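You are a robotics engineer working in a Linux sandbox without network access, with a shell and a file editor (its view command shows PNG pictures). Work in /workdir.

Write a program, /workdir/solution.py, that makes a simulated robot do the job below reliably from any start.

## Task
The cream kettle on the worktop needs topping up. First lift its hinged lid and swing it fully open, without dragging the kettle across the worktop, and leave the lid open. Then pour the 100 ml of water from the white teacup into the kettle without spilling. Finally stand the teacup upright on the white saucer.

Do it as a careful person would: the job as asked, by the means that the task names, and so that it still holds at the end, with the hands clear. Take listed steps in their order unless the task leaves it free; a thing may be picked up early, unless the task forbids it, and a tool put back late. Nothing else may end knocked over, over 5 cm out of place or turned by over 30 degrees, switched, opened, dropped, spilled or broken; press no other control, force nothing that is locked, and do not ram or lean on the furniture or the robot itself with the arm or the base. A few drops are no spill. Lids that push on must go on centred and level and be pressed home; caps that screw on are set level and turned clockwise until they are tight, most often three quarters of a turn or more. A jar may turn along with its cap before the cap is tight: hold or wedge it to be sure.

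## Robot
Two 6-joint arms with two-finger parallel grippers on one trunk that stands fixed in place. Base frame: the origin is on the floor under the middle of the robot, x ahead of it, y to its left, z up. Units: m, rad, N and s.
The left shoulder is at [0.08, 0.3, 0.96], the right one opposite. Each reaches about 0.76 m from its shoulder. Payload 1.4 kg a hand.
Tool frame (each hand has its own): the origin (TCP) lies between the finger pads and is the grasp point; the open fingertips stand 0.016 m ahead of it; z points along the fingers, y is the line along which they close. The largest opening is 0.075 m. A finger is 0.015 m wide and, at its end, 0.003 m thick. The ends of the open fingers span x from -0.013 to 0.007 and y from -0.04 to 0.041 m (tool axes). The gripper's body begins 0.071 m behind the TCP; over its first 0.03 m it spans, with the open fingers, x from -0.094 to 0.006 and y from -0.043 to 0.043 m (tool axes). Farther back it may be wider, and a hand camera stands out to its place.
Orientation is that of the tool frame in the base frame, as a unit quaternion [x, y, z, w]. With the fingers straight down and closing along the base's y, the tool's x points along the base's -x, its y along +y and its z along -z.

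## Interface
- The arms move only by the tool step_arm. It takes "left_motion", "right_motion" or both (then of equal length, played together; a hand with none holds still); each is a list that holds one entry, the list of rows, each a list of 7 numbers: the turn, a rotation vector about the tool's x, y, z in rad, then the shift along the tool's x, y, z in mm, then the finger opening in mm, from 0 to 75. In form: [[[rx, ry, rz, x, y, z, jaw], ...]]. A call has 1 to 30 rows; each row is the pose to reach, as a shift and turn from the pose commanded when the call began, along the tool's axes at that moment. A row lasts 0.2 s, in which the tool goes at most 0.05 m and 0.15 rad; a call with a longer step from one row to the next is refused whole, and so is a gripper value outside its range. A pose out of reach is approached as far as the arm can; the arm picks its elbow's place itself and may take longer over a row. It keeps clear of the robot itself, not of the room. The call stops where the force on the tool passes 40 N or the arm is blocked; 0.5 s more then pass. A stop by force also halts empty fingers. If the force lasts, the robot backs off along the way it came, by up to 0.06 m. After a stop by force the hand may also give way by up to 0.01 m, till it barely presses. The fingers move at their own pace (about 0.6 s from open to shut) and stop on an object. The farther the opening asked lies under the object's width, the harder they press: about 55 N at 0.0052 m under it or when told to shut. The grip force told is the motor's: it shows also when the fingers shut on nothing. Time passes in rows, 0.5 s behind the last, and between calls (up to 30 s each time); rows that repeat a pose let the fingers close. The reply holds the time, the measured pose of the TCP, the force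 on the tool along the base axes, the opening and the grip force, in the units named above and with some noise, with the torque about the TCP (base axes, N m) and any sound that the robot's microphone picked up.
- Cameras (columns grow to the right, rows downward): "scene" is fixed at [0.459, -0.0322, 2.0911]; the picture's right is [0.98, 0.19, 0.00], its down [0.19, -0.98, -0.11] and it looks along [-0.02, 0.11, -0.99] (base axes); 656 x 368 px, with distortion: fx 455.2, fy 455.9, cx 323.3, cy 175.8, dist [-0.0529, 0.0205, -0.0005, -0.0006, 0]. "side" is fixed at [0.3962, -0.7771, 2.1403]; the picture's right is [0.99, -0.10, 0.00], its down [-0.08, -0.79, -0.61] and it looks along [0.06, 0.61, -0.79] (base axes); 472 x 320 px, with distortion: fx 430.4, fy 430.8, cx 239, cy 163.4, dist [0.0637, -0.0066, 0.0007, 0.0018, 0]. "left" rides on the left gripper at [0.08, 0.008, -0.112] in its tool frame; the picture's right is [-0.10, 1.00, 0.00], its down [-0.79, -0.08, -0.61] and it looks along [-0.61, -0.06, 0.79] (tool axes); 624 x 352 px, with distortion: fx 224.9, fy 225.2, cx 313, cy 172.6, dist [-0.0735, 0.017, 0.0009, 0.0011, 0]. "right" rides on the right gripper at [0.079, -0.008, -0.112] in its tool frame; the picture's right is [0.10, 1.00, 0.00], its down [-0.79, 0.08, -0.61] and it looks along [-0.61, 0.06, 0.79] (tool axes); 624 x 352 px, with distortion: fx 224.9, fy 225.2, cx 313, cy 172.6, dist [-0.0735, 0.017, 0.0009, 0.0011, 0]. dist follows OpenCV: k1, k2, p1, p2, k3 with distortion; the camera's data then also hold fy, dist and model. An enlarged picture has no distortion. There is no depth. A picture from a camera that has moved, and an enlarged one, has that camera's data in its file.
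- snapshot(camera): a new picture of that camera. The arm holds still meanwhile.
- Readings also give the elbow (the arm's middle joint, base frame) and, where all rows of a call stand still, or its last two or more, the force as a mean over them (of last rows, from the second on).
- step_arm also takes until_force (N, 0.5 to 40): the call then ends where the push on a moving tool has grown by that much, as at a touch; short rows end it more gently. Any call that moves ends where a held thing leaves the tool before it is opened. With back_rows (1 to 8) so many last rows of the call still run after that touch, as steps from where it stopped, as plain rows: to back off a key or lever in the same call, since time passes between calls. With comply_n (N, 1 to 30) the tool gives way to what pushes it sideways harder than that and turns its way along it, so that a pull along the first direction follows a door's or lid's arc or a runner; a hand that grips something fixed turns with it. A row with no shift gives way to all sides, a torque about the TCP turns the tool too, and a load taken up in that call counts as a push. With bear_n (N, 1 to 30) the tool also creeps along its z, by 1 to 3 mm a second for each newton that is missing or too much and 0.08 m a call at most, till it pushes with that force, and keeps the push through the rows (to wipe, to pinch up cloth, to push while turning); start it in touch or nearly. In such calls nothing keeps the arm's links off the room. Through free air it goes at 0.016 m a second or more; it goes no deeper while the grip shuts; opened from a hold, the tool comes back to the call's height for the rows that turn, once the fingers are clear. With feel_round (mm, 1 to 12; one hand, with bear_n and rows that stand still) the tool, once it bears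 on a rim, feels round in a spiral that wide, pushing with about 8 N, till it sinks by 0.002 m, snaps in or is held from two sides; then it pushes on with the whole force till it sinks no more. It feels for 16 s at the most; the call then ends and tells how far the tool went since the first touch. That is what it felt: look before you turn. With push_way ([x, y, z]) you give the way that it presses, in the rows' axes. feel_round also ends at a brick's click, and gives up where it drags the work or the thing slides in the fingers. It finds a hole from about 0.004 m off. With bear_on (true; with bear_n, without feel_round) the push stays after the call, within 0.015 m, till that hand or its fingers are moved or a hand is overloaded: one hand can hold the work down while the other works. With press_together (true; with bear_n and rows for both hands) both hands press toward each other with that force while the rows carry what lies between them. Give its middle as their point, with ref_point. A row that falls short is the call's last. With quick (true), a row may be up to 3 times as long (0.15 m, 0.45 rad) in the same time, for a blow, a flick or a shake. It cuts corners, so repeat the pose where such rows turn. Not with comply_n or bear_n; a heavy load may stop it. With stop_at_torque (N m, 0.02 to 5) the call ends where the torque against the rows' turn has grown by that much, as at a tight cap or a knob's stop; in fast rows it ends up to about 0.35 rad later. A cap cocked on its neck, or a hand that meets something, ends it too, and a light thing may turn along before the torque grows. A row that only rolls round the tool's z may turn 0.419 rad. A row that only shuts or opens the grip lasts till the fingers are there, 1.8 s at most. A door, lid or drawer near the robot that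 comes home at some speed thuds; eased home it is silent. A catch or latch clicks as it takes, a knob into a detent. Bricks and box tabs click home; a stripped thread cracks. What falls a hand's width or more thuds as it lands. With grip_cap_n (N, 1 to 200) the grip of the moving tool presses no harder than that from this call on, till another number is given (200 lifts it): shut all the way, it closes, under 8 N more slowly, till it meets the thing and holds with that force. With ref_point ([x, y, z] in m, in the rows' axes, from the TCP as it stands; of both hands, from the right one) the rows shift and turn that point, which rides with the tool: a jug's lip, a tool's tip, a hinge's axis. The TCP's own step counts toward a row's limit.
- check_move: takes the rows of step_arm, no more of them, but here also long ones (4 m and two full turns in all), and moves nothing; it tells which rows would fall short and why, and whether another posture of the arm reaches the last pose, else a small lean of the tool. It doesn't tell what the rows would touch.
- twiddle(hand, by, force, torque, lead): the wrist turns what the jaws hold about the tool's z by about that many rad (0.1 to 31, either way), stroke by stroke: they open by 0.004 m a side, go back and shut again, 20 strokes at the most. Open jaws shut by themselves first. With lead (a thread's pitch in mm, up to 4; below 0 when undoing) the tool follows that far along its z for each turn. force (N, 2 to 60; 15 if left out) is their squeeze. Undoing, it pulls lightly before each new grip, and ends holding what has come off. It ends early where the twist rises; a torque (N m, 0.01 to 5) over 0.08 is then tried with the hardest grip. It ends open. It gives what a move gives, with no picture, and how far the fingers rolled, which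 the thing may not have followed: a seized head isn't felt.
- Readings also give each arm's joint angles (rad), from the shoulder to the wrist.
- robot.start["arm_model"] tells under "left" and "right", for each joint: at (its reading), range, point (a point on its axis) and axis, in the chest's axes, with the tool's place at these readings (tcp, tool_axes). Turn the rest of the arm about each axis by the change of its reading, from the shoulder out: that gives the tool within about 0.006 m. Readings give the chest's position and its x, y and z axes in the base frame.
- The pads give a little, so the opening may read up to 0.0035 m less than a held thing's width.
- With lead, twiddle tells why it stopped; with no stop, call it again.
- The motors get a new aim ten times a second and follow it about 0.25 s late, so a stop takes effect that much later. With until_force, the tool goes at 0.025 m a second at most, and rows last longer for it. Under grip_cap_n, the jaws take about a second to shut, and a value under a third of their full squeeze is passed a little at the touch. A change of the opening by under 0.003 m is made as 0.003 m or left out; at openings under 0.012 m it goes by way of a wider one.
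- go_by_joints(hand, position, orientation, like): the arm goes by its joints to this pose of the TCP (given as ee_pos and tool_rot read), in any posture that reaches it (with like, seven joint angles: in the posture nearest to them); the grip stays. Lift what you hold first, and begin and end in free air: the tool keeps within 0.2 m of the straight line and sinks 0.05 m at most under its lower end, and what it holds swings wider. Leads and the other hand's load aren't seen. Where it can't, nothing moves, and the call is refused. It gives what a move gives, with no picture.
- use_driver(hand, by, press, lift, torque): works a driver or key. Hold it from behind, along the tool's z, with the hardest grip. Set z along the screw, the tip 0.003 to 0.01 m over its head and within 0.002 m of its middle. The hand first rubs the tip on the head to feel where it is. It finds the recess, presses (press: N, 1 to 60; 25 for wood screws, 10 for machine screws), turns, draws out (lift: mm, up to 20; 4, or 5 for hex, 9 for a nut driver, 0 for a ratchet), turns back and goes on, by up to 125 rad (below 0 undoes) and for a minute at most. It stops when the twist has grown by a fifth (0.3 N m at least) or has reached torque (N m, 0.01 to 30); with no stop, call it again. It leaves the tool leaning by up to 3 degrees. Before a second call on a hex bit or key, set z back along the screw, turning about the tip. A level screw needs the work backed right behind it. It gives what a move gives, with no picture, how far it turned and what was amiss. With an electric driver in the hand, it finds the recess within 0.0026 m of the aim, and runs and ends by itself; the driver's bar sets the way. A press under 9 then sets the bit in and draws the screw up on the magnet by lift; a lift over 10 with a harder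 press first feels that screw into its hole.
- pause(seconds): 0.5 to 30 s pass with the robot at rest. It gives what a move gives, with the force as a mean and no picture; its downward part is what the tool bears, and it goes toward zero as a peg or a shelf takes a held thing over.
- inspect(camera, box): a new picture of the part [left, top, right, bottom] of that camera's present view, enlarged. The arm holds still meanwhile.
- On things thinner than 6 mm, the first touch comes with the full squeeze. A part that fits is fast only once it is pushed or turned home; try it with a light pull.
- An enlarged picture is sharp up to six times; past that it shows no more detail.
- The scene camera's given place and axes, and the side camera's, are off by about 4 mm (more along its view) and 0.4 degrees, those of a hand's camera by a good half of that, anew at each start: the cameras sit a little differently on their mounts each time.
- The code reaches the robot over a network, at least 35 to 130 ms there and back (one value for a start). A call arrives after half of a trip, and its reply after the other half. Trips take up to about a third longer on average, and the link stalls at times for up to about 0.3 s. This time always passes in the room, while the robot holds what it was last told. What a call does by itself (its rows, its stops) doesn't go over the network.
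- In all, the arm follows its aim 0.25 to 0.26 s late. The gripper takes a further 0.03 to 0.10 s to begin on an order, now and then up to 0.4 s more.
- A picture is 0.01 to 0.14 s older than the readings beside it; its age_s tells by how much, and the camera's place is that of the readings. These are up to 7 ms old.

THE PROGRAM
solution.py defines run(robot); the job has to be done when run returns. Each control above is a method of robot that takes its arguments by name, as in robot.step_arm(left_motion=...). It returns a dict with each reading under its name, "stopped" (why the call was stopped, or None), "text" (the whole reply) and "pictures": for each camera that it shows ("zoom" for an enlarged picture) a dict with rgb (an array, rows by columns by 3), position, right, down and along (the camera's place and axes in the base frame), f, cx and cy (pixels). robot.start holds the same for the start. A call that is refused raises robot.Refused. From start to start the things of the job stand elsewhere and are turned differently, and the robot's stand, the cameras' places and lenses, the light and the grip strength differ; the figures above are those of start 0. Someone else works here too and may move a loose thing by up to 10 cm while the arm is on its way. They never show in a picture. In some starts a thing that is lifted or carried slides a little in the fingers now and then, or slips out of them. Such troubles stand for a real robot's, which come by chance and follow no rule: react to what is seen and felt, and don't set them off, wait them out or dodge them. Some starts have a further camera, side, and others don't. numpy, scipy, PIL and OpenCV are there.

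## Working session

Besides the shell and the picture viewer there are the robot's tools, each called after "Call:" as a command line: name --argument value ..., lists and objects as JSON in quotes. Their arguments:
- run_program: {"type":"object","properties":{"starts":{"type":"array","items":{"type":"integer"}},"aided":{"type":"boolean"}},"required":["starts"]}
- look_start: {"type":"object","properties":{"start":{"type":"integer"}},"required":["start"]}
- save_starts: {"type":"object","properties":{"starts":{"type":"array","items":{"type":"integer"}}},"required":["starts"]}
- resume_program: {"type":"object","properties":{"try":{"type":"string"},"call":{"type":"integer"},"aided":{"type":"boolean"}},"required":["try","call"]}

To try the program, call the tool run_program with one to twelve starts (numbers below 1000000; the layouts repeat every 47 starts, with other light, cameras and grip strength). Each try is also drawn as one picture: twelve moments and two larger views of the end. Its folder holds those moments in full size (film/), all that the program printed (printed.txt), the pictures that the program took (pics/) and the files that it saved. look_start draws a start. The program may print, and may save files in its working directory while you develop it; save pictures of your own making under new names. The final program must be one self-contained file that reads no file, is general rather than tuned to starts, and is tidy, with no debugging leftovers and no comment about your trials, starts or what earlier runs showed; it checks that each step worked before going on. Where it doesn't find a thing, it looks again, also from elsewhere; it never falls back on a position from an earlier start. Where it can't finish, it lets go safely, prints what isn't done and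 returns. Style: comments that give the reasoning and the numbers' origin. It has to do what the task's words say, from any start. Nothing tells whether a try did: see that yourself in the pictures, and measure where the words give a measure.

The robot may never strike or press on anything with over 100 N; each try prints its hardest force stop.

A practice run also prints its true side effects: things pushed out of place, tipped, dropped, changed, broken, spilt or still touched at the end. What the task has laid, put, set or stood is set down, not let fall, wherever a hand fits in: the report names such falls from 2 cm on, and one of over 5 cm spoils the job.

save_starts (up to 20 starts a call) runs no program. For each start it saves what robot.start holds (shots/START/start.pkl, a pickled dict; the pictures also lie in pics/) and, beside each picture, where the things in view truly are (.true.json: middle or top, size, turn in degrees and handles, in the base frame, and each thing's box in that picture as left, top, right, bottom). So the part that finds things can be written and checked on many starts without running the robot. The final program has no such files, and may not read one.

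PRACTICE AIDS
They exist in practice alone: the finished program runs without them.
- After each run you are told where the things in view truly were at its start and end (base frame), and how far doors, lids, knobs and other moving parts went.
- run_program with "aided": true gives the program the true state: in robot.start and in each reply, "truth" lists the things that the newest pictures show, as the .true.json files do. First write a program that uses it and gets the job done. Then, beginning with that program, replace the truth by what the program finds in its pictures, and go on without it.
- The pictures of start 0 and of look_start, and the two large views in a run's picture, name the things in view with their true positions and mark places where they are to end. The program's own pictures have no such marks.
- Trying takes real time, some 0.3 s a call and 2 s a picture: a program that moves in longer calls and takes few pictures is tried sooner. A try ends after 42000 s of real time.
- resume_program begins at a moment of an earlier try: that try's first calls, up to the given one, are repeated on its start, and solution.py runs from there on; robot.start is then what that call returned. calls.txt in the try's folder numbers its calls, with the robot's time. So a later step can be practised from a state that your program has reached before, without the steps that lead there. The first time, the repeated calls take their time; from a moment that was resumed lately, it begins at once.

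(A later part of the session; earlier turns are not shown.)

```bash
cd /workdir && cat src/g_job.py
```

```text
# ---------------------------------------------------------------------------- the job

PULLS = 6.0 * 1.12 ** np.arange(13)     # on the knob; in small steps, since what is left over flings the lid
TWIST = 0.6             # N m; about what the pads hold
LID_DOWN = deg(1.5)     # between latched and lying on the catch, at 3 degrees
RESTING = 4.0           # on the kettle between pulls
CUP_WEIGHT = 1.8        # between empty and full, by how far the arm sags


def capped(lead):
    """The robot takes a joint that trails by 0.5 rad for blocked, and ends the call."""
    return lead * min(1.0, 0.44 / np.abs(lead).max())


class Job(Scout):

    def __init__(self, robot):
        super().__init__(robot)
        self.grip = self.taken_from = None      # how and where the held cup was picked up
        self.unlatched = self.fit_to_pour = self.poured = False
        self.pours = (None, None)               # a pose of the kettle, and each grip's cost of pouring there

    # ---- the lid

    def lid_is_open(self):
        """Whether enlarged pictures show the lid standing at its stop; the estimate follows the answer."""
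        self.find("kettle")
        self.sight.loosen("kettle", six(0.002, 0, 0, 0.03))
        pictures, shares = list(self.close_ups("kettle")), []
        for angle in (LID_DOWN, LID_OPEN):
            self.sight.reset("lid", deg(1.5), angle)
            found = np.reshape([self.sight.fit(picture, ["kettle"])[2]["lid"] for picture in pictures], (-1, 2))
            shares.append(found[:, 0] @ found[:, 1] / max(found[:, 1].sum(), LEAST_OUTLINE))
        # The open kettle's dark mouth passes for half of a shut lid.
        is_open = shares[1] > max(0.6 * shares[0], 0.2)
        self.sight.reset("lid", deg(1.5), LID_OPEN if is_open else LID_DOWN)
        return is_open

    def hold_kettle(self, hand, hold, pose, start):
        """Take hold of the kettle's handle, or bear on its spout."""
        if hold is ON_HANDLE:
            self.reach(hand, "kettle", start, pose, hold.jaw)
            self.set_jaw(hand, 0.0)
            if abs(self.width(hand) - 2 * KETTLE_HANDLE_R) > 0.007:
                raise Setback("the fingers missed the kettle's handle")
        else:
            self.reach(hand, "kettle", start, raised(pose, 0.004), hold.jaw)
        self.way_out[hand] = self.way_out[hand][:2] + (RESTING * Z,)
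        self.lean(hand, -RESTING * Z)
        if (self.tool(hand) @ np.r_[hold.point, 1])[2] < WORKTOP + (pose @ np.r_[hold.point, 1])[2] - 0.01:
            raise Setback("the fingers slid off the kettle's " + hold.name)

    def take_knob(self, hand, grip):
        pose = on_knob(grip, self.sight.lid)
        self.reach(hand, "kettle", raised(backed(pose, STAND_OFF), 0.008), pose, KNOB_JAW)
        self.set_jaw(hand, 0.0)
        self.check_knob(hand)

    def check_knob(self, hand):
        if abs(self.width(hand) - 2 * KNOB_R) > 0.007:
            raise Setback("the knob isn't in the fingers")

    def unlatch(self):
        plan = plan_unlatching(self.sight, self.edge)
        if not plan:
            raise Setback("the arms can't both get to the kettle where it stands")
        hand, grip, hold, pose, start = plan
        self.hold_kettle(other(hand), hold, pose, start)
        self.take_knob(hand, grip)
        self.unlatched = True       # the swing finds out if it isn't so
        self.work_catch(hand, grip, hold)
        self.clear_hands()

    def work_catch(self, hand, grip, hold):
        """Pull and twist the knob ever harder, and press with the other hand meanwhile, until the knob
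        stays up. The soft arm stores the pull like a spring, so each is brief and taken back at once."""
        holder, kettle, shut = other(hand), self.sight.pose("kettle"), self.tool(hand)
        # The pads pass on a twist only across the line along which they close.
        axis = kettle[:3, :3] @ heading(grip[0])
        pull, twist = self.lead(hand, Z, KNOB_IN_HAND), self.lead(hand, torque=TWIST * np.sin(grip[0]) * axis)
        through = carry(inverse(self.tool(holder)) @ kettle, hold.through[None])[0]
        press, rest = self.lead(holder, kettle[:3, :3] @ hold.force, through), self.joints(holder)
        resting, last, limit = rest + self.lead(holder, -RESTING * Z), self.joints(hand), shut[2, 3] + 0.005
        for force in PULLS:
            # The twist is renewed as far as the knob has slipped round, but not so far that it slips out.
            slip = np.clip(to_vector(self.tool(hand)[:3, :3] @ shut[:3, :3].T) @ axis, -deg(10), deg(10))
            base = self.readings(hand, frame(rot(axis, slip) @ shut[:3, :3], shut[:3, 3]))
            taut, hard = base + twist + 3.0 * pull, base + capped(twist + force * pull)
            down = rest + capped(max(force, 8.0) * press)
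            # The arm takes three rows to build up the whole force.
            self.play({hand: [last, taut] + 4 * [hard] + [taut, taut], holder: [resting] + 6 * [down] + [resting]})
            last = taut
            self.check_knob(hand)
            # While the catch holds, the pads give by 3 mm at first and 2 mm a pull at most; the freed
            # knob jumps by 5 mm or more.
            if self.tool(hand)[2, 3] > limit:
                break
            limit = min(self.tool(hand)[2, 3] + 0.0035, shut[2, 3] + 0.008)
        self.play({hand: np.linspace(last, base + pull, 4), holder: 4 * [resting]})

    def swing(self, hand, poses, start, end, measured, beyond=(3, 6, 9, 12)):
        """Take the lid from the angle start to end with the tool poses that poses(angle) gives in the
        kettle's frame. The arm trails, so it aims so many degrees beyond until measured() is there."""
        kettle, before = self.sight.pose("kettle"), -np.inf
        for aim_at in end + deg(beyond):
            path = self.readings(hand, kettle @ np.array([poses(a) for a in np.linspace(start, aim_at, 16)]))
            self.follow(hand, path[1:], 0.03, 0.35, start=path[0])
            start, angle = aim_at, measured()
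            if angle > end or angle < before + deg(1):
                break
            before = angle
        self.sight.reset("lid", deg(2), min(angle, LID_OPEN))

    def knob_angle(self, hand):
        knob = (inverse(self.sight.pose("kettle")) @ self.tool(hand) @ np.r_[KNOB_IN_HAND, 1])[:3]
        return np.diff([np.arctan2(p[2], -p[0]) for p in (KNOB - HINGE, knob - HINGE)])[0]

    def push_lid(self, hand, push):
        """Take the lid over from the other hand and push it on to its stop."""
        start = self.sight.lid - deg(4)
        self.reach(hand, "kettle", backed(under_lid(push, start), STAND_OFF), under_lid(push, start), 0.0)
        self.park(other(hand))
        angles = np.linspace(start, LID_OPEN + deg(12), 60)
        places = (self.sight.pose("kettle") @ np.array([under_lid(push, a) for a in angles]))[:, :3, 3]
        self.swing(hand, lambda a: under_lid(push, a), start, LID_OPEN,
                   lambda: angles[np.linalg.norm(places - self.tool(hand)[:3, 3], axis=1).argmin()])
        self.way_out[hand] = (0.0, 0.01 * Z - 0.045 * self.sight.pose("kettle")[:3, 0], None)

    def open_lid(self):
        if self.lid_is_open():
            return
        if not self.unlatched:
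            self.unlatch()
            self.sight.reset("lid", deg(1.5), LID_DOWN)
            self.find("kettle")
        plan = plan_swing(self.sight, self.edge)
        if not plan:
            raise Setback("no arm can swing the lid where the kettle stands")
        hand, grip, reach, push = plan
        self.take_knob(hand, grip)

        def swing(start, end, **how):
            self.swing(hand, lambda angle: on_knob(grip, angle), start, end, lambda: self.knob_angle(hand), **how)
            self.check_knob(hand)

        # A first short way pulls with about 3 N if the catch still holds, far less than the kettle weighs.
        swing(self.sight.lid, deg(18), beyond=[0])
        if self.sight.lid < deg(9.5):
            self.unlatched = False
            raise Setback("the lid's catch still holds")
        swing(deg(18), reach)
        lid = self.sight.pose("kettle") @ lid_swing(self.sight.lid)
        self.way_out[hand] = (KNOB_JAW, 0.008 * lid[:3, 2] - STAND_OFF * self.tool(hand)[:3, 2], None)
        if push is not None:
            self.push_lid(other(hand), push)
        self.clear_hands()
        if not self.lid_is_open():
            raise Setback("the lid didn't stay open")

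    # ---- handling the cup

    def holds_cup(self):
        hand = self.sight.holder
        return hand is not None and self.width(hand) > self.grip.width[0]

    def cup(self):
        return self.sight.frames({hand: self.joints(hand) for hand in SIDE})["cup"]

    def watch_held(self, target=None, needed=False):
        """Measure how the cup sits in the fingers, where it may slide, and where the target is."""
        hand = self.sight.holder
        if not self.holds_cup():
            raise Setback("the cup slipped out of the fingers")
        # The load bends the wrist by up to 2 degrees more than its readings tell.
        self.sight.loosen((hand, "play"), deg([0.1, 0.2, 0.3, 0.8, 0.3, 0.3]))
        self.sight.loosen("cup", six(0.001, 0.001, 0.02, 0.02))
        picture = self.snapshot(hand)
        best = self.sight.fit(picture, ["cup"])
        for slide in (0.003, 0.008):
            # Between the pads it can only pivot and slide; that is believed where it fits clearly better.
            axes, place = self.sight.pose("cup")[:3, :3], self.sight.pose("cup")[:3, 3]
            self.sight.loosen("cup", slide * np.array([np.r_[X @ axes, 0, 0, 0], np.r_[Z @ axes, 0, 0, 0],
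                                                       50 * np.r_[np.cross(Y, place) @ axes, Y @ axes]]))
            tried = self.sight.fit(picture, ["cup"])
            best = tried if tried[2]["cup"][0] > best[2]["cup"][0] + 0.06 else best
        if best[2]["cup"][0] >= SUPPORT["cup"]:
            self.sight.mean, self.sight.cov = best[:2]
        elif best[2]["cup"][1] >= LEAST_OUTLINE:
            raise Setback("the cup isn't seen in the fingers")
        if target:
            self.sight.loosen(target, six(0.0015, 0, 0, 0.02))
            verdict = self.accept(picture, target, self.sight.base)
            if verdict is False or (verdict is None and needed and not self.confirm(target)):
                raise Setback("the %s isn't where it was" % target)

    def take_cup(self, plan):
        if not plan.picks:
            raise Setback("no arm can take the cup where it stands")
        _, hand, kind, place, self.fit_to_pour = plan.picks[0]
        self.grip, turn = CUP_GRIPS[kind], frame(rot(Z, TURNS[place]))
        self.reach(hand, "cup", turn @ self.grip.start, turn @ self.grip.tool, self.grip.jaw)
        self.taken_from = self.sight.pose("cup")
        self.set_jaw(hand, 0.0)
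        if not self.grip.width[0] < self.width(hand) < self.grip.width[1]:
            raise Setback("the fingers missed the cup")
        self.sight.put("cup", inverse(self.tool(hand)) @ self.taken_from, six(0.002, 0.002, 0.03, 0.05), hand)
        self.lean(hand, CUP_WEIGHT * Z, self.sight.pose("cup")[:3, 3])
        for height in (0.02, LIFT):
            self.settle(hand, raised(self.taken_from, height) @ inverse(self.sight.pose("cup")), within=0.005, tries=2)
            self.watch_held()
        self.way_out[hand] = None

    def put_cup(self, plan):
        """Stand the held cup at the plan's best place."""
        hand = self.sight.holder
        stands = plan.set_downs(hand, self.grip, self.sight.pose("cup"), self.cup())
        if not len(stands):
            raise Setback("the %s arm has nowhere to put the cup" % hand)
        on_saucer = np.allclose(stands[0][:3, 3], well(self.sight), atol=0.005)
        target = "saucer" if on_saucer else None

        def tool_at(height):
            stand = frame(stands[0][:3, :3], well(self.sight)) if on_saucer else stands[0]
            return raised(stand, height) @ inverse(self.sight.pose("cup"))

        self.travel(hand, lambda: tool_at(LIFT), lambda needed: self.watch_held(target, needed))
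        self.settle(hand, tool_at(0.018), within=0.003)
        self.watch_held(target)
        self.settle(hand, tool_at(0.005), within=0.002)
        self.lower_and_release(hand, tool_at(0.0)[2, 3])

    def lower_and_release(self, hand, height):
        """Hand the weight over in small steps until the cup sinks no more. The force reading is too
        rough to feel it; in free air a step sinks the hand by 3 mm or more, once friction is overcome."""
        heights = [self.tool(hand)[2, 3]]
        while len(heights) < 4 or (len(heights) < 14 and heights[-4] - heights[-1] > 0.003):
            self.lean(hand, -CUP_WEIGHT / 3 * Z, self.sight.pose("cup")[:3, 3])
            heights.append(self.tool(hand)[2, 3])
        if heights[-1] > height + 0.013:
            self.glide(hand, raised(self.tool(hand), LIFT))
            raise Setback("the cup met something on its way down")
        cup = self.cup()
        away = self.tool(hand)[:3, :3] @ (inverse(self.grip.tool) @ self.grip.start)[:3, 3]
        self.way_out[hand] = (self.grip.jaw, away + 0.005 * Z, None)
        foot = np.r_[cup[:2, 3], WORKTOP + WELL_FLOOR * (np.linalg.norm((cup[:3, 3] - well(self.sight))[:2]) < WELL_R)]
        self.sight.put("cup", frame(rot(Z, np.arctan2(cup[1, 0], cup[0, 0])), foot), six(0.004, 0, 0, 0.06))
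        self.park(hand)

    # ---- pouring and serving

    def pour_costs(self):
        kettle = self.sight.pose("kettle")
        if self.pours[0] is None or np.dot(gap(kettle, self.pours[0]), [1, 0.1]) > 0.012:
            costs = {}
            for hand in SIDE:
                room = Room(self.sight, hand, self.edge, PARK[other(hand)])
                room.poses.pop("cup", None)
                costs.update({(hand, k): plan_pour(room, inverse(grip.tool))[0] for k, grip in enumerate(POURING_GRIPS)})
            self.pours = (kettle, costs)
        return self.pours[1]

    def plan_pour(self, hand):
        ways = plan_pour(self.room(hand), self.sight.pose("cup"))[1]
        if ways is None:
            self.fit_to_pour = False
            raise Setback("the arm can't pour with the cup held like this")
        return ways

    def tip_cup(self):
        hand = self.sight.holder
        ways = self.plan_pour(hand)

        def tool_at(way):
            return pouring(self.sight.pose("kettle"), way) @ inverse(self.sight.pose("cup"))

        self.travel(hand, lambda: tool_at(ways[0]), lambda needed: self.watch_held("kettle", needed))
        self.watch_held("kettle", True)
        self.settle(hand, tool_at(ways[0]), within=0.004)
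        path = self.readings(hand, tool_at(np.concatenate([np.linspace(a, b, 6)[1:] for a, b in zip(ways, ways[1:])])))
        upright = self.joints(hand)
        # In one brisk sweep: a thin, slow stream clings to the cup and runs off its foot.
        self.follow(hand, path, speed=0.15, spin=0.6)
        self.watch_held()
        self.settle(hand, tool_at(ways[-1]), within=0.01, tries=2)
        self.note(self.robot.pause(seconds=2.0))
        self.poured = self.cup()[2, 2] < np.cos(deg(86))
        self.follow(hand, np.r_[path[-2::-1], [upright]], speed=0.1, spin=0.5)
        if not self.poured:
            raise Setback("the cup didn't tip far enough")

    def pour(self):
        for _ in range(5):
            if self.poured:
                return
            self.find("kettle")
            if not self.sight.holder:
                self.find("saucer")
                self.find("cup", full=True)
            plan = CupPlan(self.sight, self.edge, self.taken_from if self.sight.holder else self.cup(), self.pour_costs())
            if not self.sight.holder:
                self.take_cup(plan)
            if self.fit_to_pour:
                self.tip_cup()
            else:
                self.put_cup(plan)
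        raise Setback("the cup didn't get into a grip to pour from")

    def serve(self):
        for _ in range(5):
            self.find("saucer")
            if not self.sight.holder:
                self.find("cup")
                # The saucer's well leaves the cup's foot 10 mm of play.
                if np.linalg.norm((self.cup()[:3, 3] - well(self.sight))[:2]) < 0.012:
                    return
            plan = CupPlan(self.sight, self.edge, self.taken_from if self.sight.holder else self.cup())
            if not self.sight.holder:
                self.take_cup(plan)
            self.put_cup(plan)
        raise Setback("the cup didn't get onto the saucer")

    # ---- after a setback

    def clear_hands(self):
        """Free and park each hand that doesn't hold the cup."""
        hand = self.sight.holder
        if hand and not self.holds_cup():
            cup = self.cup()
            self.sight.put("cup", standing(*cup[:2, 3], np.arctan2(cup[1, 0], cup[0, 0])), six(0.01, 0, 0, 0.2))
            self.way_out[hand] = self.way_out[hand] or (self.grip.jaw, 0.02 * Z, None)
        # The hand on the knob goes first, while the other still steadies the kettle.
        free = sorted((hand for hand in SIDE if hand != self.sight.holder), key=lambda h: -self.tool(h)[2, 3])
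        for hand in free:
            self.leave(hand)
        for hand in free if self.edge else ():
            self.park(hand)

    def give_up(self):
        if self.holds_cup():
            self.put_cup(CupPlan(self.sight, self.edge, self.taken_from))
        self.clear_hands()


def attempt(robot, action):
    """Whether an action went through."""
    try:
        action()
        return True
    except (Setback, robot.Refused) as trouble:
        print("Setback:", trouble)
        return False


def run(robot):
    job = Job(robot)
    steps = [("finding the things", job.survey), ("opening the lid", job.open_lid),
             ("pouring the water", job.pour), ("standing the cup on the saucer", job.serve),
             ("leaving the lid open", job.open_lid)]
    for index, (_, step) in enumerate(steps):
        for _ in range(6):
            if attempt(robot, step):
                break
            attempt(robot, job.clear_hands)
        else:
            any(attempt(robot, job.give_up) for _ in range(3))
            print("Not done:", ", ".join(name for name, _ in steps[index:]))
            return
    print("Done: the lid is open, the water is in the kettle and the cup stands on the saucer.")
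```

```bash
cd /workdir && cat src/a_geometry.py src/e_rig.py
```

```text
"""Top up the kettle from the teacup, then stand the teacup on the saucer.

The joint readings put the hands several degrees from where they really are, so one estimate
(class Sight) holds the places of the things together with the errors of joints and cameras, and
every picture improves it. The reach is short for this job, so each grip is chosen by trying many
against the arm's kinematics and a model of the room. Units: m, rad, N, in the base frame.
"""
from collections import namedtuple

import cv2
import numpy as np
from scipy.sparse.csgraph import dijkstra
from scipy.spatial.distance import cdist
from scipy.spatial.transform import Rotation

X, Y, Z = np.eye(3)
deg = np.radians


# ---------------------------------------------------------------------------- geometry

def unit(v):
    v = np.asarray(v, float)
    return v / np.maximum(np.linalg.norm(v, axis=-1, keepdims=True), 1e-12)


def rot(axis, angle):
    """Rotation matrices about unit axes; both arguments broadcast."""
    axis, angle = np.asarray(axis, float), np.asarray(angle, float)[..., None, None]
    k = np.cross(np.eye(3), axis[..., None, :])
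    return np.eye(3) + np.sin(angle) * k + (1 - np.cos(angle)) * (k @ k)


def from_vector(v):
    return rot(unit(v), np.linalg.norm(v, axis=-1))


def to_vector(R):
    return Rotation.from_matrix(R).as_rotvec()


def frame(R=np.eye(3), p=(0.0, 0.0, 0.0)):
    """4 x 4 poses from rotations and positions; both arguments broadcast."""
    R, p = np.asarray(R, float), np.asarray(p, float)
    T = np.zeros(np.broadcast_shapes(R.shape[:-2], p.shape[:-1]) + (4, 4))
    T[..., :3, :3], T[..., :3, 3], T[..., 3, 3] = R, p, 1.0
    return T


def shift(v):
    return frame(p=v)


def inverse(T):
    R = np.swapaxes(T[..., :3, :3], -1, -2)
    return frame(R, -(R @ T[..., :3, 3:])[..., 0])


def carry(T, points):
    """Points (n, 3) taken through poses (..., 4, 4)."""
    return points @ np.swapaxes(T[..., :3, :3], -1, -2) + T[..., None, :3, 3]


def small_pose(six):
    return frame(from_vector(six[3:]), six[:3])


def heading(angle):
    angle = np.asarray(angle, float)
    return np.stack([np.cos(angle), np.sin(angle), np.zeros_like(angle)], -1)


def aim(azimuth, tilt, roll):
    """Tool axes whose fingers lean by tilt from straight down toward azimuth."""
    return rot(Z, azimuth) @ rot(Y, np.pi - np.asarray(tilt)) @ rot(Z, roll)


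def grid(*axes):
    return [a.ravel() for a in np.meshgrid(*axes, indexing="ij")]


# ---------------------------------------------------------------------------- the arms
# Lengths, the forearm's bend and the joint ranges are those of robot.start["arm_model"], without
# its third joint, which doesn't move. The right arm is the left one mirrored.

SIDE = {"left": 1.0, "right": -1.0}
ARM_FOOT = np.array([0.06, 0.3, 0.96])
SHOULDER_OUT, UPPER_ARM, FOREARM, WRIST_LINK, FOREARM_BEND = 0.02, 0.264, 0.2522, 0.0741, 0.2402
WRIST_TO_TCP = np.array([0.044, 0.0, 0.1663])
JOINT_LOW = np.array([-2.583, -1.536, 0.035, -1.536, 0.035, -2.059])
JOINT_HIGH = np.array([3.019, 2.059, 3.054, 1.536, 3.107, 2.059])
LEAST_ELBOW = 0.25      # a straighter elbow gains under 4 mm of reach and tracks badly
JAW_OPEN, PINCH = 0.075, 0.008      # the latter about what the jaws stand at with the cup


def forward(hand, q):
    """Tool pose, the points shoulder / elbow / first and second wrist joint, and the latter's axis."""
    q, s = np.asarray(q, float), SIDE[hand]
    swing = rot(Z, -s * q[..., 0])
    out = swing[..., 0]

    def link(length, pitch):
        return length * (np.sin(pitch)[..., None] * out + np.cos(pitch)[..., None] * Z)

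    pitch = q[..., 1] + q[..., 2] + q[..., 3]
    shoulder = ARM_FOOT * [1, s, 1] + SHOULDER_OUT * out
    elbow = shoulder + link(UPPER_ARM, q[..., 1])
    wrist1 = elbow + link(FOREARM, q[..., 1] + q[..., 2] - FOREARM_BEND)
    wrist2 = wrist1 + link(WRIST_LINK, pitch)
    R = swing @ rot(Y, pitch) @ rot(X, -s * (q[..., 4] - np.pi / 2)) @ rot(Z, -s * q[..., 5])
    return (frame(R, wrist2 + R @ WRIST_TO_TCP), np.stack([shoulder, elbow, wrist1, wrist2], -2),
            link(1.0, pitch - np.pi / 2))


def solve(hand, T):
    """Joint angles for tool poses (elbow up), and how far (rad) they keep from the arm's limits."""
    s, R = SIDE[hand], T[..., :3, :3]
    wrist = T[..., :3, 3] - R @ WRIST_TO_TCP - ARM_FOOT * [1, s, 1]
    azimuth = np.arctan2(wrist[..., 1], wrist[..., 0])
    M = rot(Z, -azimuth) @ R
    pitch = (np.arctan2(M[..., 0, 2], M[..., 2, 2]) + 0.8) % (2 * np.pi) - 0.8
    out = np.hypot(wrist[..., 0], wrist[..., 1]) - SHOULDER_OUT - WRIST_LINK * np.sin(pitch)
    up = wrist[..., 2] - WRIST_LINK * np.cos(pitch)
    cosine = (out ** 2 + up ** 2 - UPPER_ARM ** 2 - FOREARM ** 2) / (2 * UPPER_ARM * FOREARM)
    bend = np.arccos(np.clip(cosine, -1, 1))
    lift = np.arctan2(out, up) - np.arctan2(FOREARM * np.sin(bend), UPPER_ARM + FOREARM * np.cos(bend))
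    elbow = bend + FOREARM_BEND
    q = np.stack([-s * azimuth, lift, elbow, pitch - lift - elbow,
                  np.pi / 2 + s * np.arcsin(np.clip(M[..., 1, 2], -1, 1)),
                  -s * np.arctan2(M[..., 1, 0], M[..., 1, 1])], -1)
    room = np.minimum(q - JOINT_LOW, JOINT_HIGH - q).min(-1)
    return q, np.minimum(room, bend - LEAST_ELBOW - np.maximum(cosine - 1, 0))


# ---------------------------------------------------------------------------- the things
# Sizes were measured in enlarged pictures, to about 1 mm. Each thing's own frame stands on its
# axis at its foot, with x toward its handle.

WORKTOP = 0.91
KETTLE_FOOT_R, KETTLE_FOOT, KETTLE_TOP_R, KETTLE_TOP = 0.078, 0.0134, 0.059, 0.196
KETTLE_HANDLE = np.array([[0.063, 0, 0.177], [0.096, 0, 0.180], [0.113, 0, 0.173], [0.121, 0, 0.159],
                          [0.127, 0, 0.072], [0.1235, 0, 0.0575], [0.112, 0, 0.046], [0.081, 0, 0.036]])
KETTLE_HANDLE_R = 0.0113
SPOUT_TIP = np.array([-0.082, 0.0, 0.197])
SWITCH_YAW = deg(-60)
SWITCH = 0.1125 * heading(SWITCH_YAW) + 0.021 * Z
HINGE = np.array([0.058, 0.0, 0.199])
LID_R, LID_FRONT = 0.059, -0.042        # the lid is round, but cut straight at the spout
LID_PROFILE = [(0.058, 0.1955), (LID_R, 0.1994), (0.052, 0.2024), (0.04, 0.2045), (0.022, 0.2063), (0.0, 0.207)]
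PLUG_R, LID_UNDERSIDE = 0.053, 0.1915   # what sits in the kettle's mouth
LID_OPEN = deg(82)
KNOB, KNOB_R, KNOB_HALF = np.array([-0.015, 0.0, 0.221]), 0.0117, 0.0043
CUP_R, CUP_TOP, CUP_WALL = 0.0427, 0.062, 0.003
CUP_PROFILE = [(0.022, 0.0), (0.0277, 0.010), (0.0344, 0.019), (0.0392, 0.029), (0.0412, 0.043), (CUP_R, CUP_TOP)]
CUP_HANDLE = np.array([[0.044, 0, 0.053], [0.055, 0, 0.055], [0.064, 0, 0.046], [0.063, 0, 0.034],
                       [0.054, 0, 0.026], [0.035, 0, 0.018]])
CUP_HANDLE_R, CUP_HANDLE_HALF_WIDTH = 0.0035, 0.0056
SAUCER_R, SAUCER_TOP, WELL_R, WELL_FLOOR = 0.0747, 0.0185, 0.032, 0.009


def standing(x, y, yaw=0.0):
    return frame(rot(Z, yaw), [x, y, WORKTOP])


def lid_swing(angle):
    """Pose of the lid in the kettle's frame (identity when shut)."""
    return shift(HINGE) @ frame(rot(Y, angle)) @ shift(-HINGE)


def turned(profile, n=48, centre=(0.0, 0.0, 0.0)):
    """Points of a solid of revolution with these (radius, height) pairs."""
    ring = heading(np.arange(n) * 2 * np.pi / n)
    return np.concatenate([r * ring + z * Z for r, z in profile]) + centre


def rod(a, b, radii):
    ball = turned([(np.cos(e), np.sin(e)) for e in deg([-90, -60, -30, 0, 30, 60, 90])], 12) * radii
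    return np.concatenate([a + ball, b + ball])


def block(xs, ys, zs):
    return np.stack(grid(xs, ys, zs), -1)


# ---------------------------------------------------------------------------- the robot

# N m for 1 rad, from how far each joint gave way under the forces that the robot reported.
JOINT_STIFFNESS = np.array([80.0, 80.0, 80.0, 10.0, 10.0, 10.0])


class Setback(Exception):
    """A step didn't work; the message says why."""


def timed(path, clock, times):
    return np.stack([np.interp(times, clock, joint) for joint in np.transpose(path)], -1)


class Rig:
    """The robot's calls, in terms of joint paths, true poses and pictures."""

    def __init__(self, robot):
        self.robot, self.reading, self.sight = robot, robot.start, Sight()
        self.jaw = {hand: JAW_OPEN for hand in SIDE}
        self.fixed_cameras = [c for c in ("scene", "side") if c in robot.start["pictures"]]

    def joints(self, hand):
        return np.delete(np.array(self.reading[hand + "_joint angles"], float), 2)

    def tool(self, hand):
        return self.sight.arm(hand, self.joints(hand))[0]

    def width(self, hand):
        return self.reading[hand + "_width"]

    def note(self, reply):
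        if "left_joint angles" in reply and "right_joint angles" in reply:
            self.reading = reply
        return reply

    def wrap(self, camera, data):
        return Picture(camera, data, {h: self.joints(h) for h in SIDE}, {h: self.width(h) for h in SIDE})

    def snapshot(self, camera):
        return self.wrap(camera, self.note(self.robot.snapshot(camera=camera))["pictures"][camera])

    def close_up(self, camera, point, radius):
        """A fixed camera's enlarged picture of a ball round point; None if that's out of its view."""
        whole = self.wrap(camera, self.robot.start["pictures"][camera])
        uv, depth = whole.pixels(self.sight.camera(whole), np.asarray(point)[None])
        half = radius * whole.focal[0] / depth[0]
        if not whole.inside(uv[0], 0):
            return None
        box = np.r_[np.maximum(uv[0] - half, 0), np.minimum(uv[0] + half, whole.size)]
        reply = self.note(self.robot.inspect(camera=camera, box=[int(round(v)) for v in box]))
        return self.wrap(camera, reply["pictures"]["zoom"])

    def send(self, moves, **options):
        """moves gives each hand's poses and the pose from which they count. Rows count from the last
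        command, so counting from the measured pose keeps the lead that sag and friction need."""
        for hand, (poses, origin) in moves.items():
            steps = inverse(origin) @ poses
            jaw = np.full(len(steps), 1000 * self.jaw[hand])
            options[hand + "_motion"] = [np.c_[to_vector(steps[:, :3, :3]), 1000 * steps[:, :3, 3], jaw].tolist()]
        stopped = self.note(self.robot.step_arm(**options))["stopped"]
        if stopped:
            raise Setback("the arm stopped (%s)" % stopped)

    def follow(self, hand, path, speed=0.2, spin=0.6, start=None):
        """Run along a joint path from start, or from where the arm is, easing in and out."""
        path = np.r_[[self.joints(hand) if start is None else start], path]
        poses = forward(hand, path)[0]
        distance, angle = gap(poses[:-1], poses[1:])
        clock = np.r_[0, np.cumsum(np.maximum(distance / speed, angle / spin) + 1e-6)]
        # Rows last 0.2 s; the pace rises over the first three of a call and falls over its last three.
        calls = int(clock[-1] / 0.2 / 26) + 1
        count = int(np.ceil(clock[-1] / calls / 0.2)) + 3
        pace = np.minimum(np.minimum(np.arange(1, count + 1), np.arange(count, 0, -1)), 4.0)
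        origin = poses[0]
        for call in range(calls):
            times = (call + np.cumsum(pace) / pace.sum()) * clock[-1] / calls
            rows = forward(hand, timed(path, clock, times))[0]
            self.send({hand: (rows, origin)})
            origin = rows[-1]

    def play(self, keys):
        """Take both hands as fast as rows allow through joint commands; the first are the present ones."""
        poses = {hand: forward(hand, q)[0] for hand, q in keys.items()}
        distance, angle = np.max([gap(p[:-1], p[1:]) for p in poses.values()], 0)
        clock = np.r_[0, np.cumsum(np.maximum(distance / 0.045, angle / 0.135) // 1 + 1)]
        times = np.arange(1, clock[-1] + 1)
        self.send({hand: (forward(hand, timed(q, clock, times))[0], poses[hand][0]) for hand, q in keys.items()})

    def readings(self, hand, poses):
        q, space = self.sight.readings_for(hand, poses)
        if space.min() < -0.3:
            raise Setback("the %s arm can't reach that far" % hand)
        return q

    def glide(self, hand, pose, speed=0.06, spin=0.35):
        """Go straight to a true tool pose."""
        self.follow(hand, self.readings(hand, between(self.tool(hand), pose, 12)[1:]), speed, spin)

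    def settle(self, hand, pose, within=0.0015, tries=4):
        """Friction leaves the tool some millimetres short; ask for the rest until it is there."""
        for _ in range(tries):
            distance, angle = gap(self.tool(hand), pose)
            if distance < within and angle < deg(2):
                break
            self.glide(hand, pose)

    def lead(self, hand, force=(0, 0, 0), at=(0, 0, 0), torque=(0, 0, 0)):
        """How far the joints' command has to lead for the hand to exert a torque, and a force at a point
        of its tool frame. Leading in the joints, unlike along the force, adds no sideways push."""
        q = self.joints(hand)
        tool, nudged = forward(hand, q)[0], forward(hand, q + 1e-6 * np.eye(6))[0]
        slopes = np.c_[nudged[:, :3, 3] - tool[:3, 3], to_vector(nudged[:, :3, :3] @ tool[:3, :3].T)] / 1e-6
        return slopes @ np.r_[force, torque + np.cross(tool[:3, :3] @ at, force)] / JOINT_STIFFNESS

    def lean(self, hand, force, at=(0, 0, 0)):
        self.follow(hand, np.linspace(0, 1, 8)[1:, None] * self.lead(hand, force, at) + self.joints(hand), 0.05, 0.3)

    def set_jaw(self, hand, jaw):
        if jaw != self.jaw[hand]:
            self.jaw[hand] = jaw
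            self.send({hand: (np.tile(np.eye(4), (6, 1, 1)), np.eye(4))})
```

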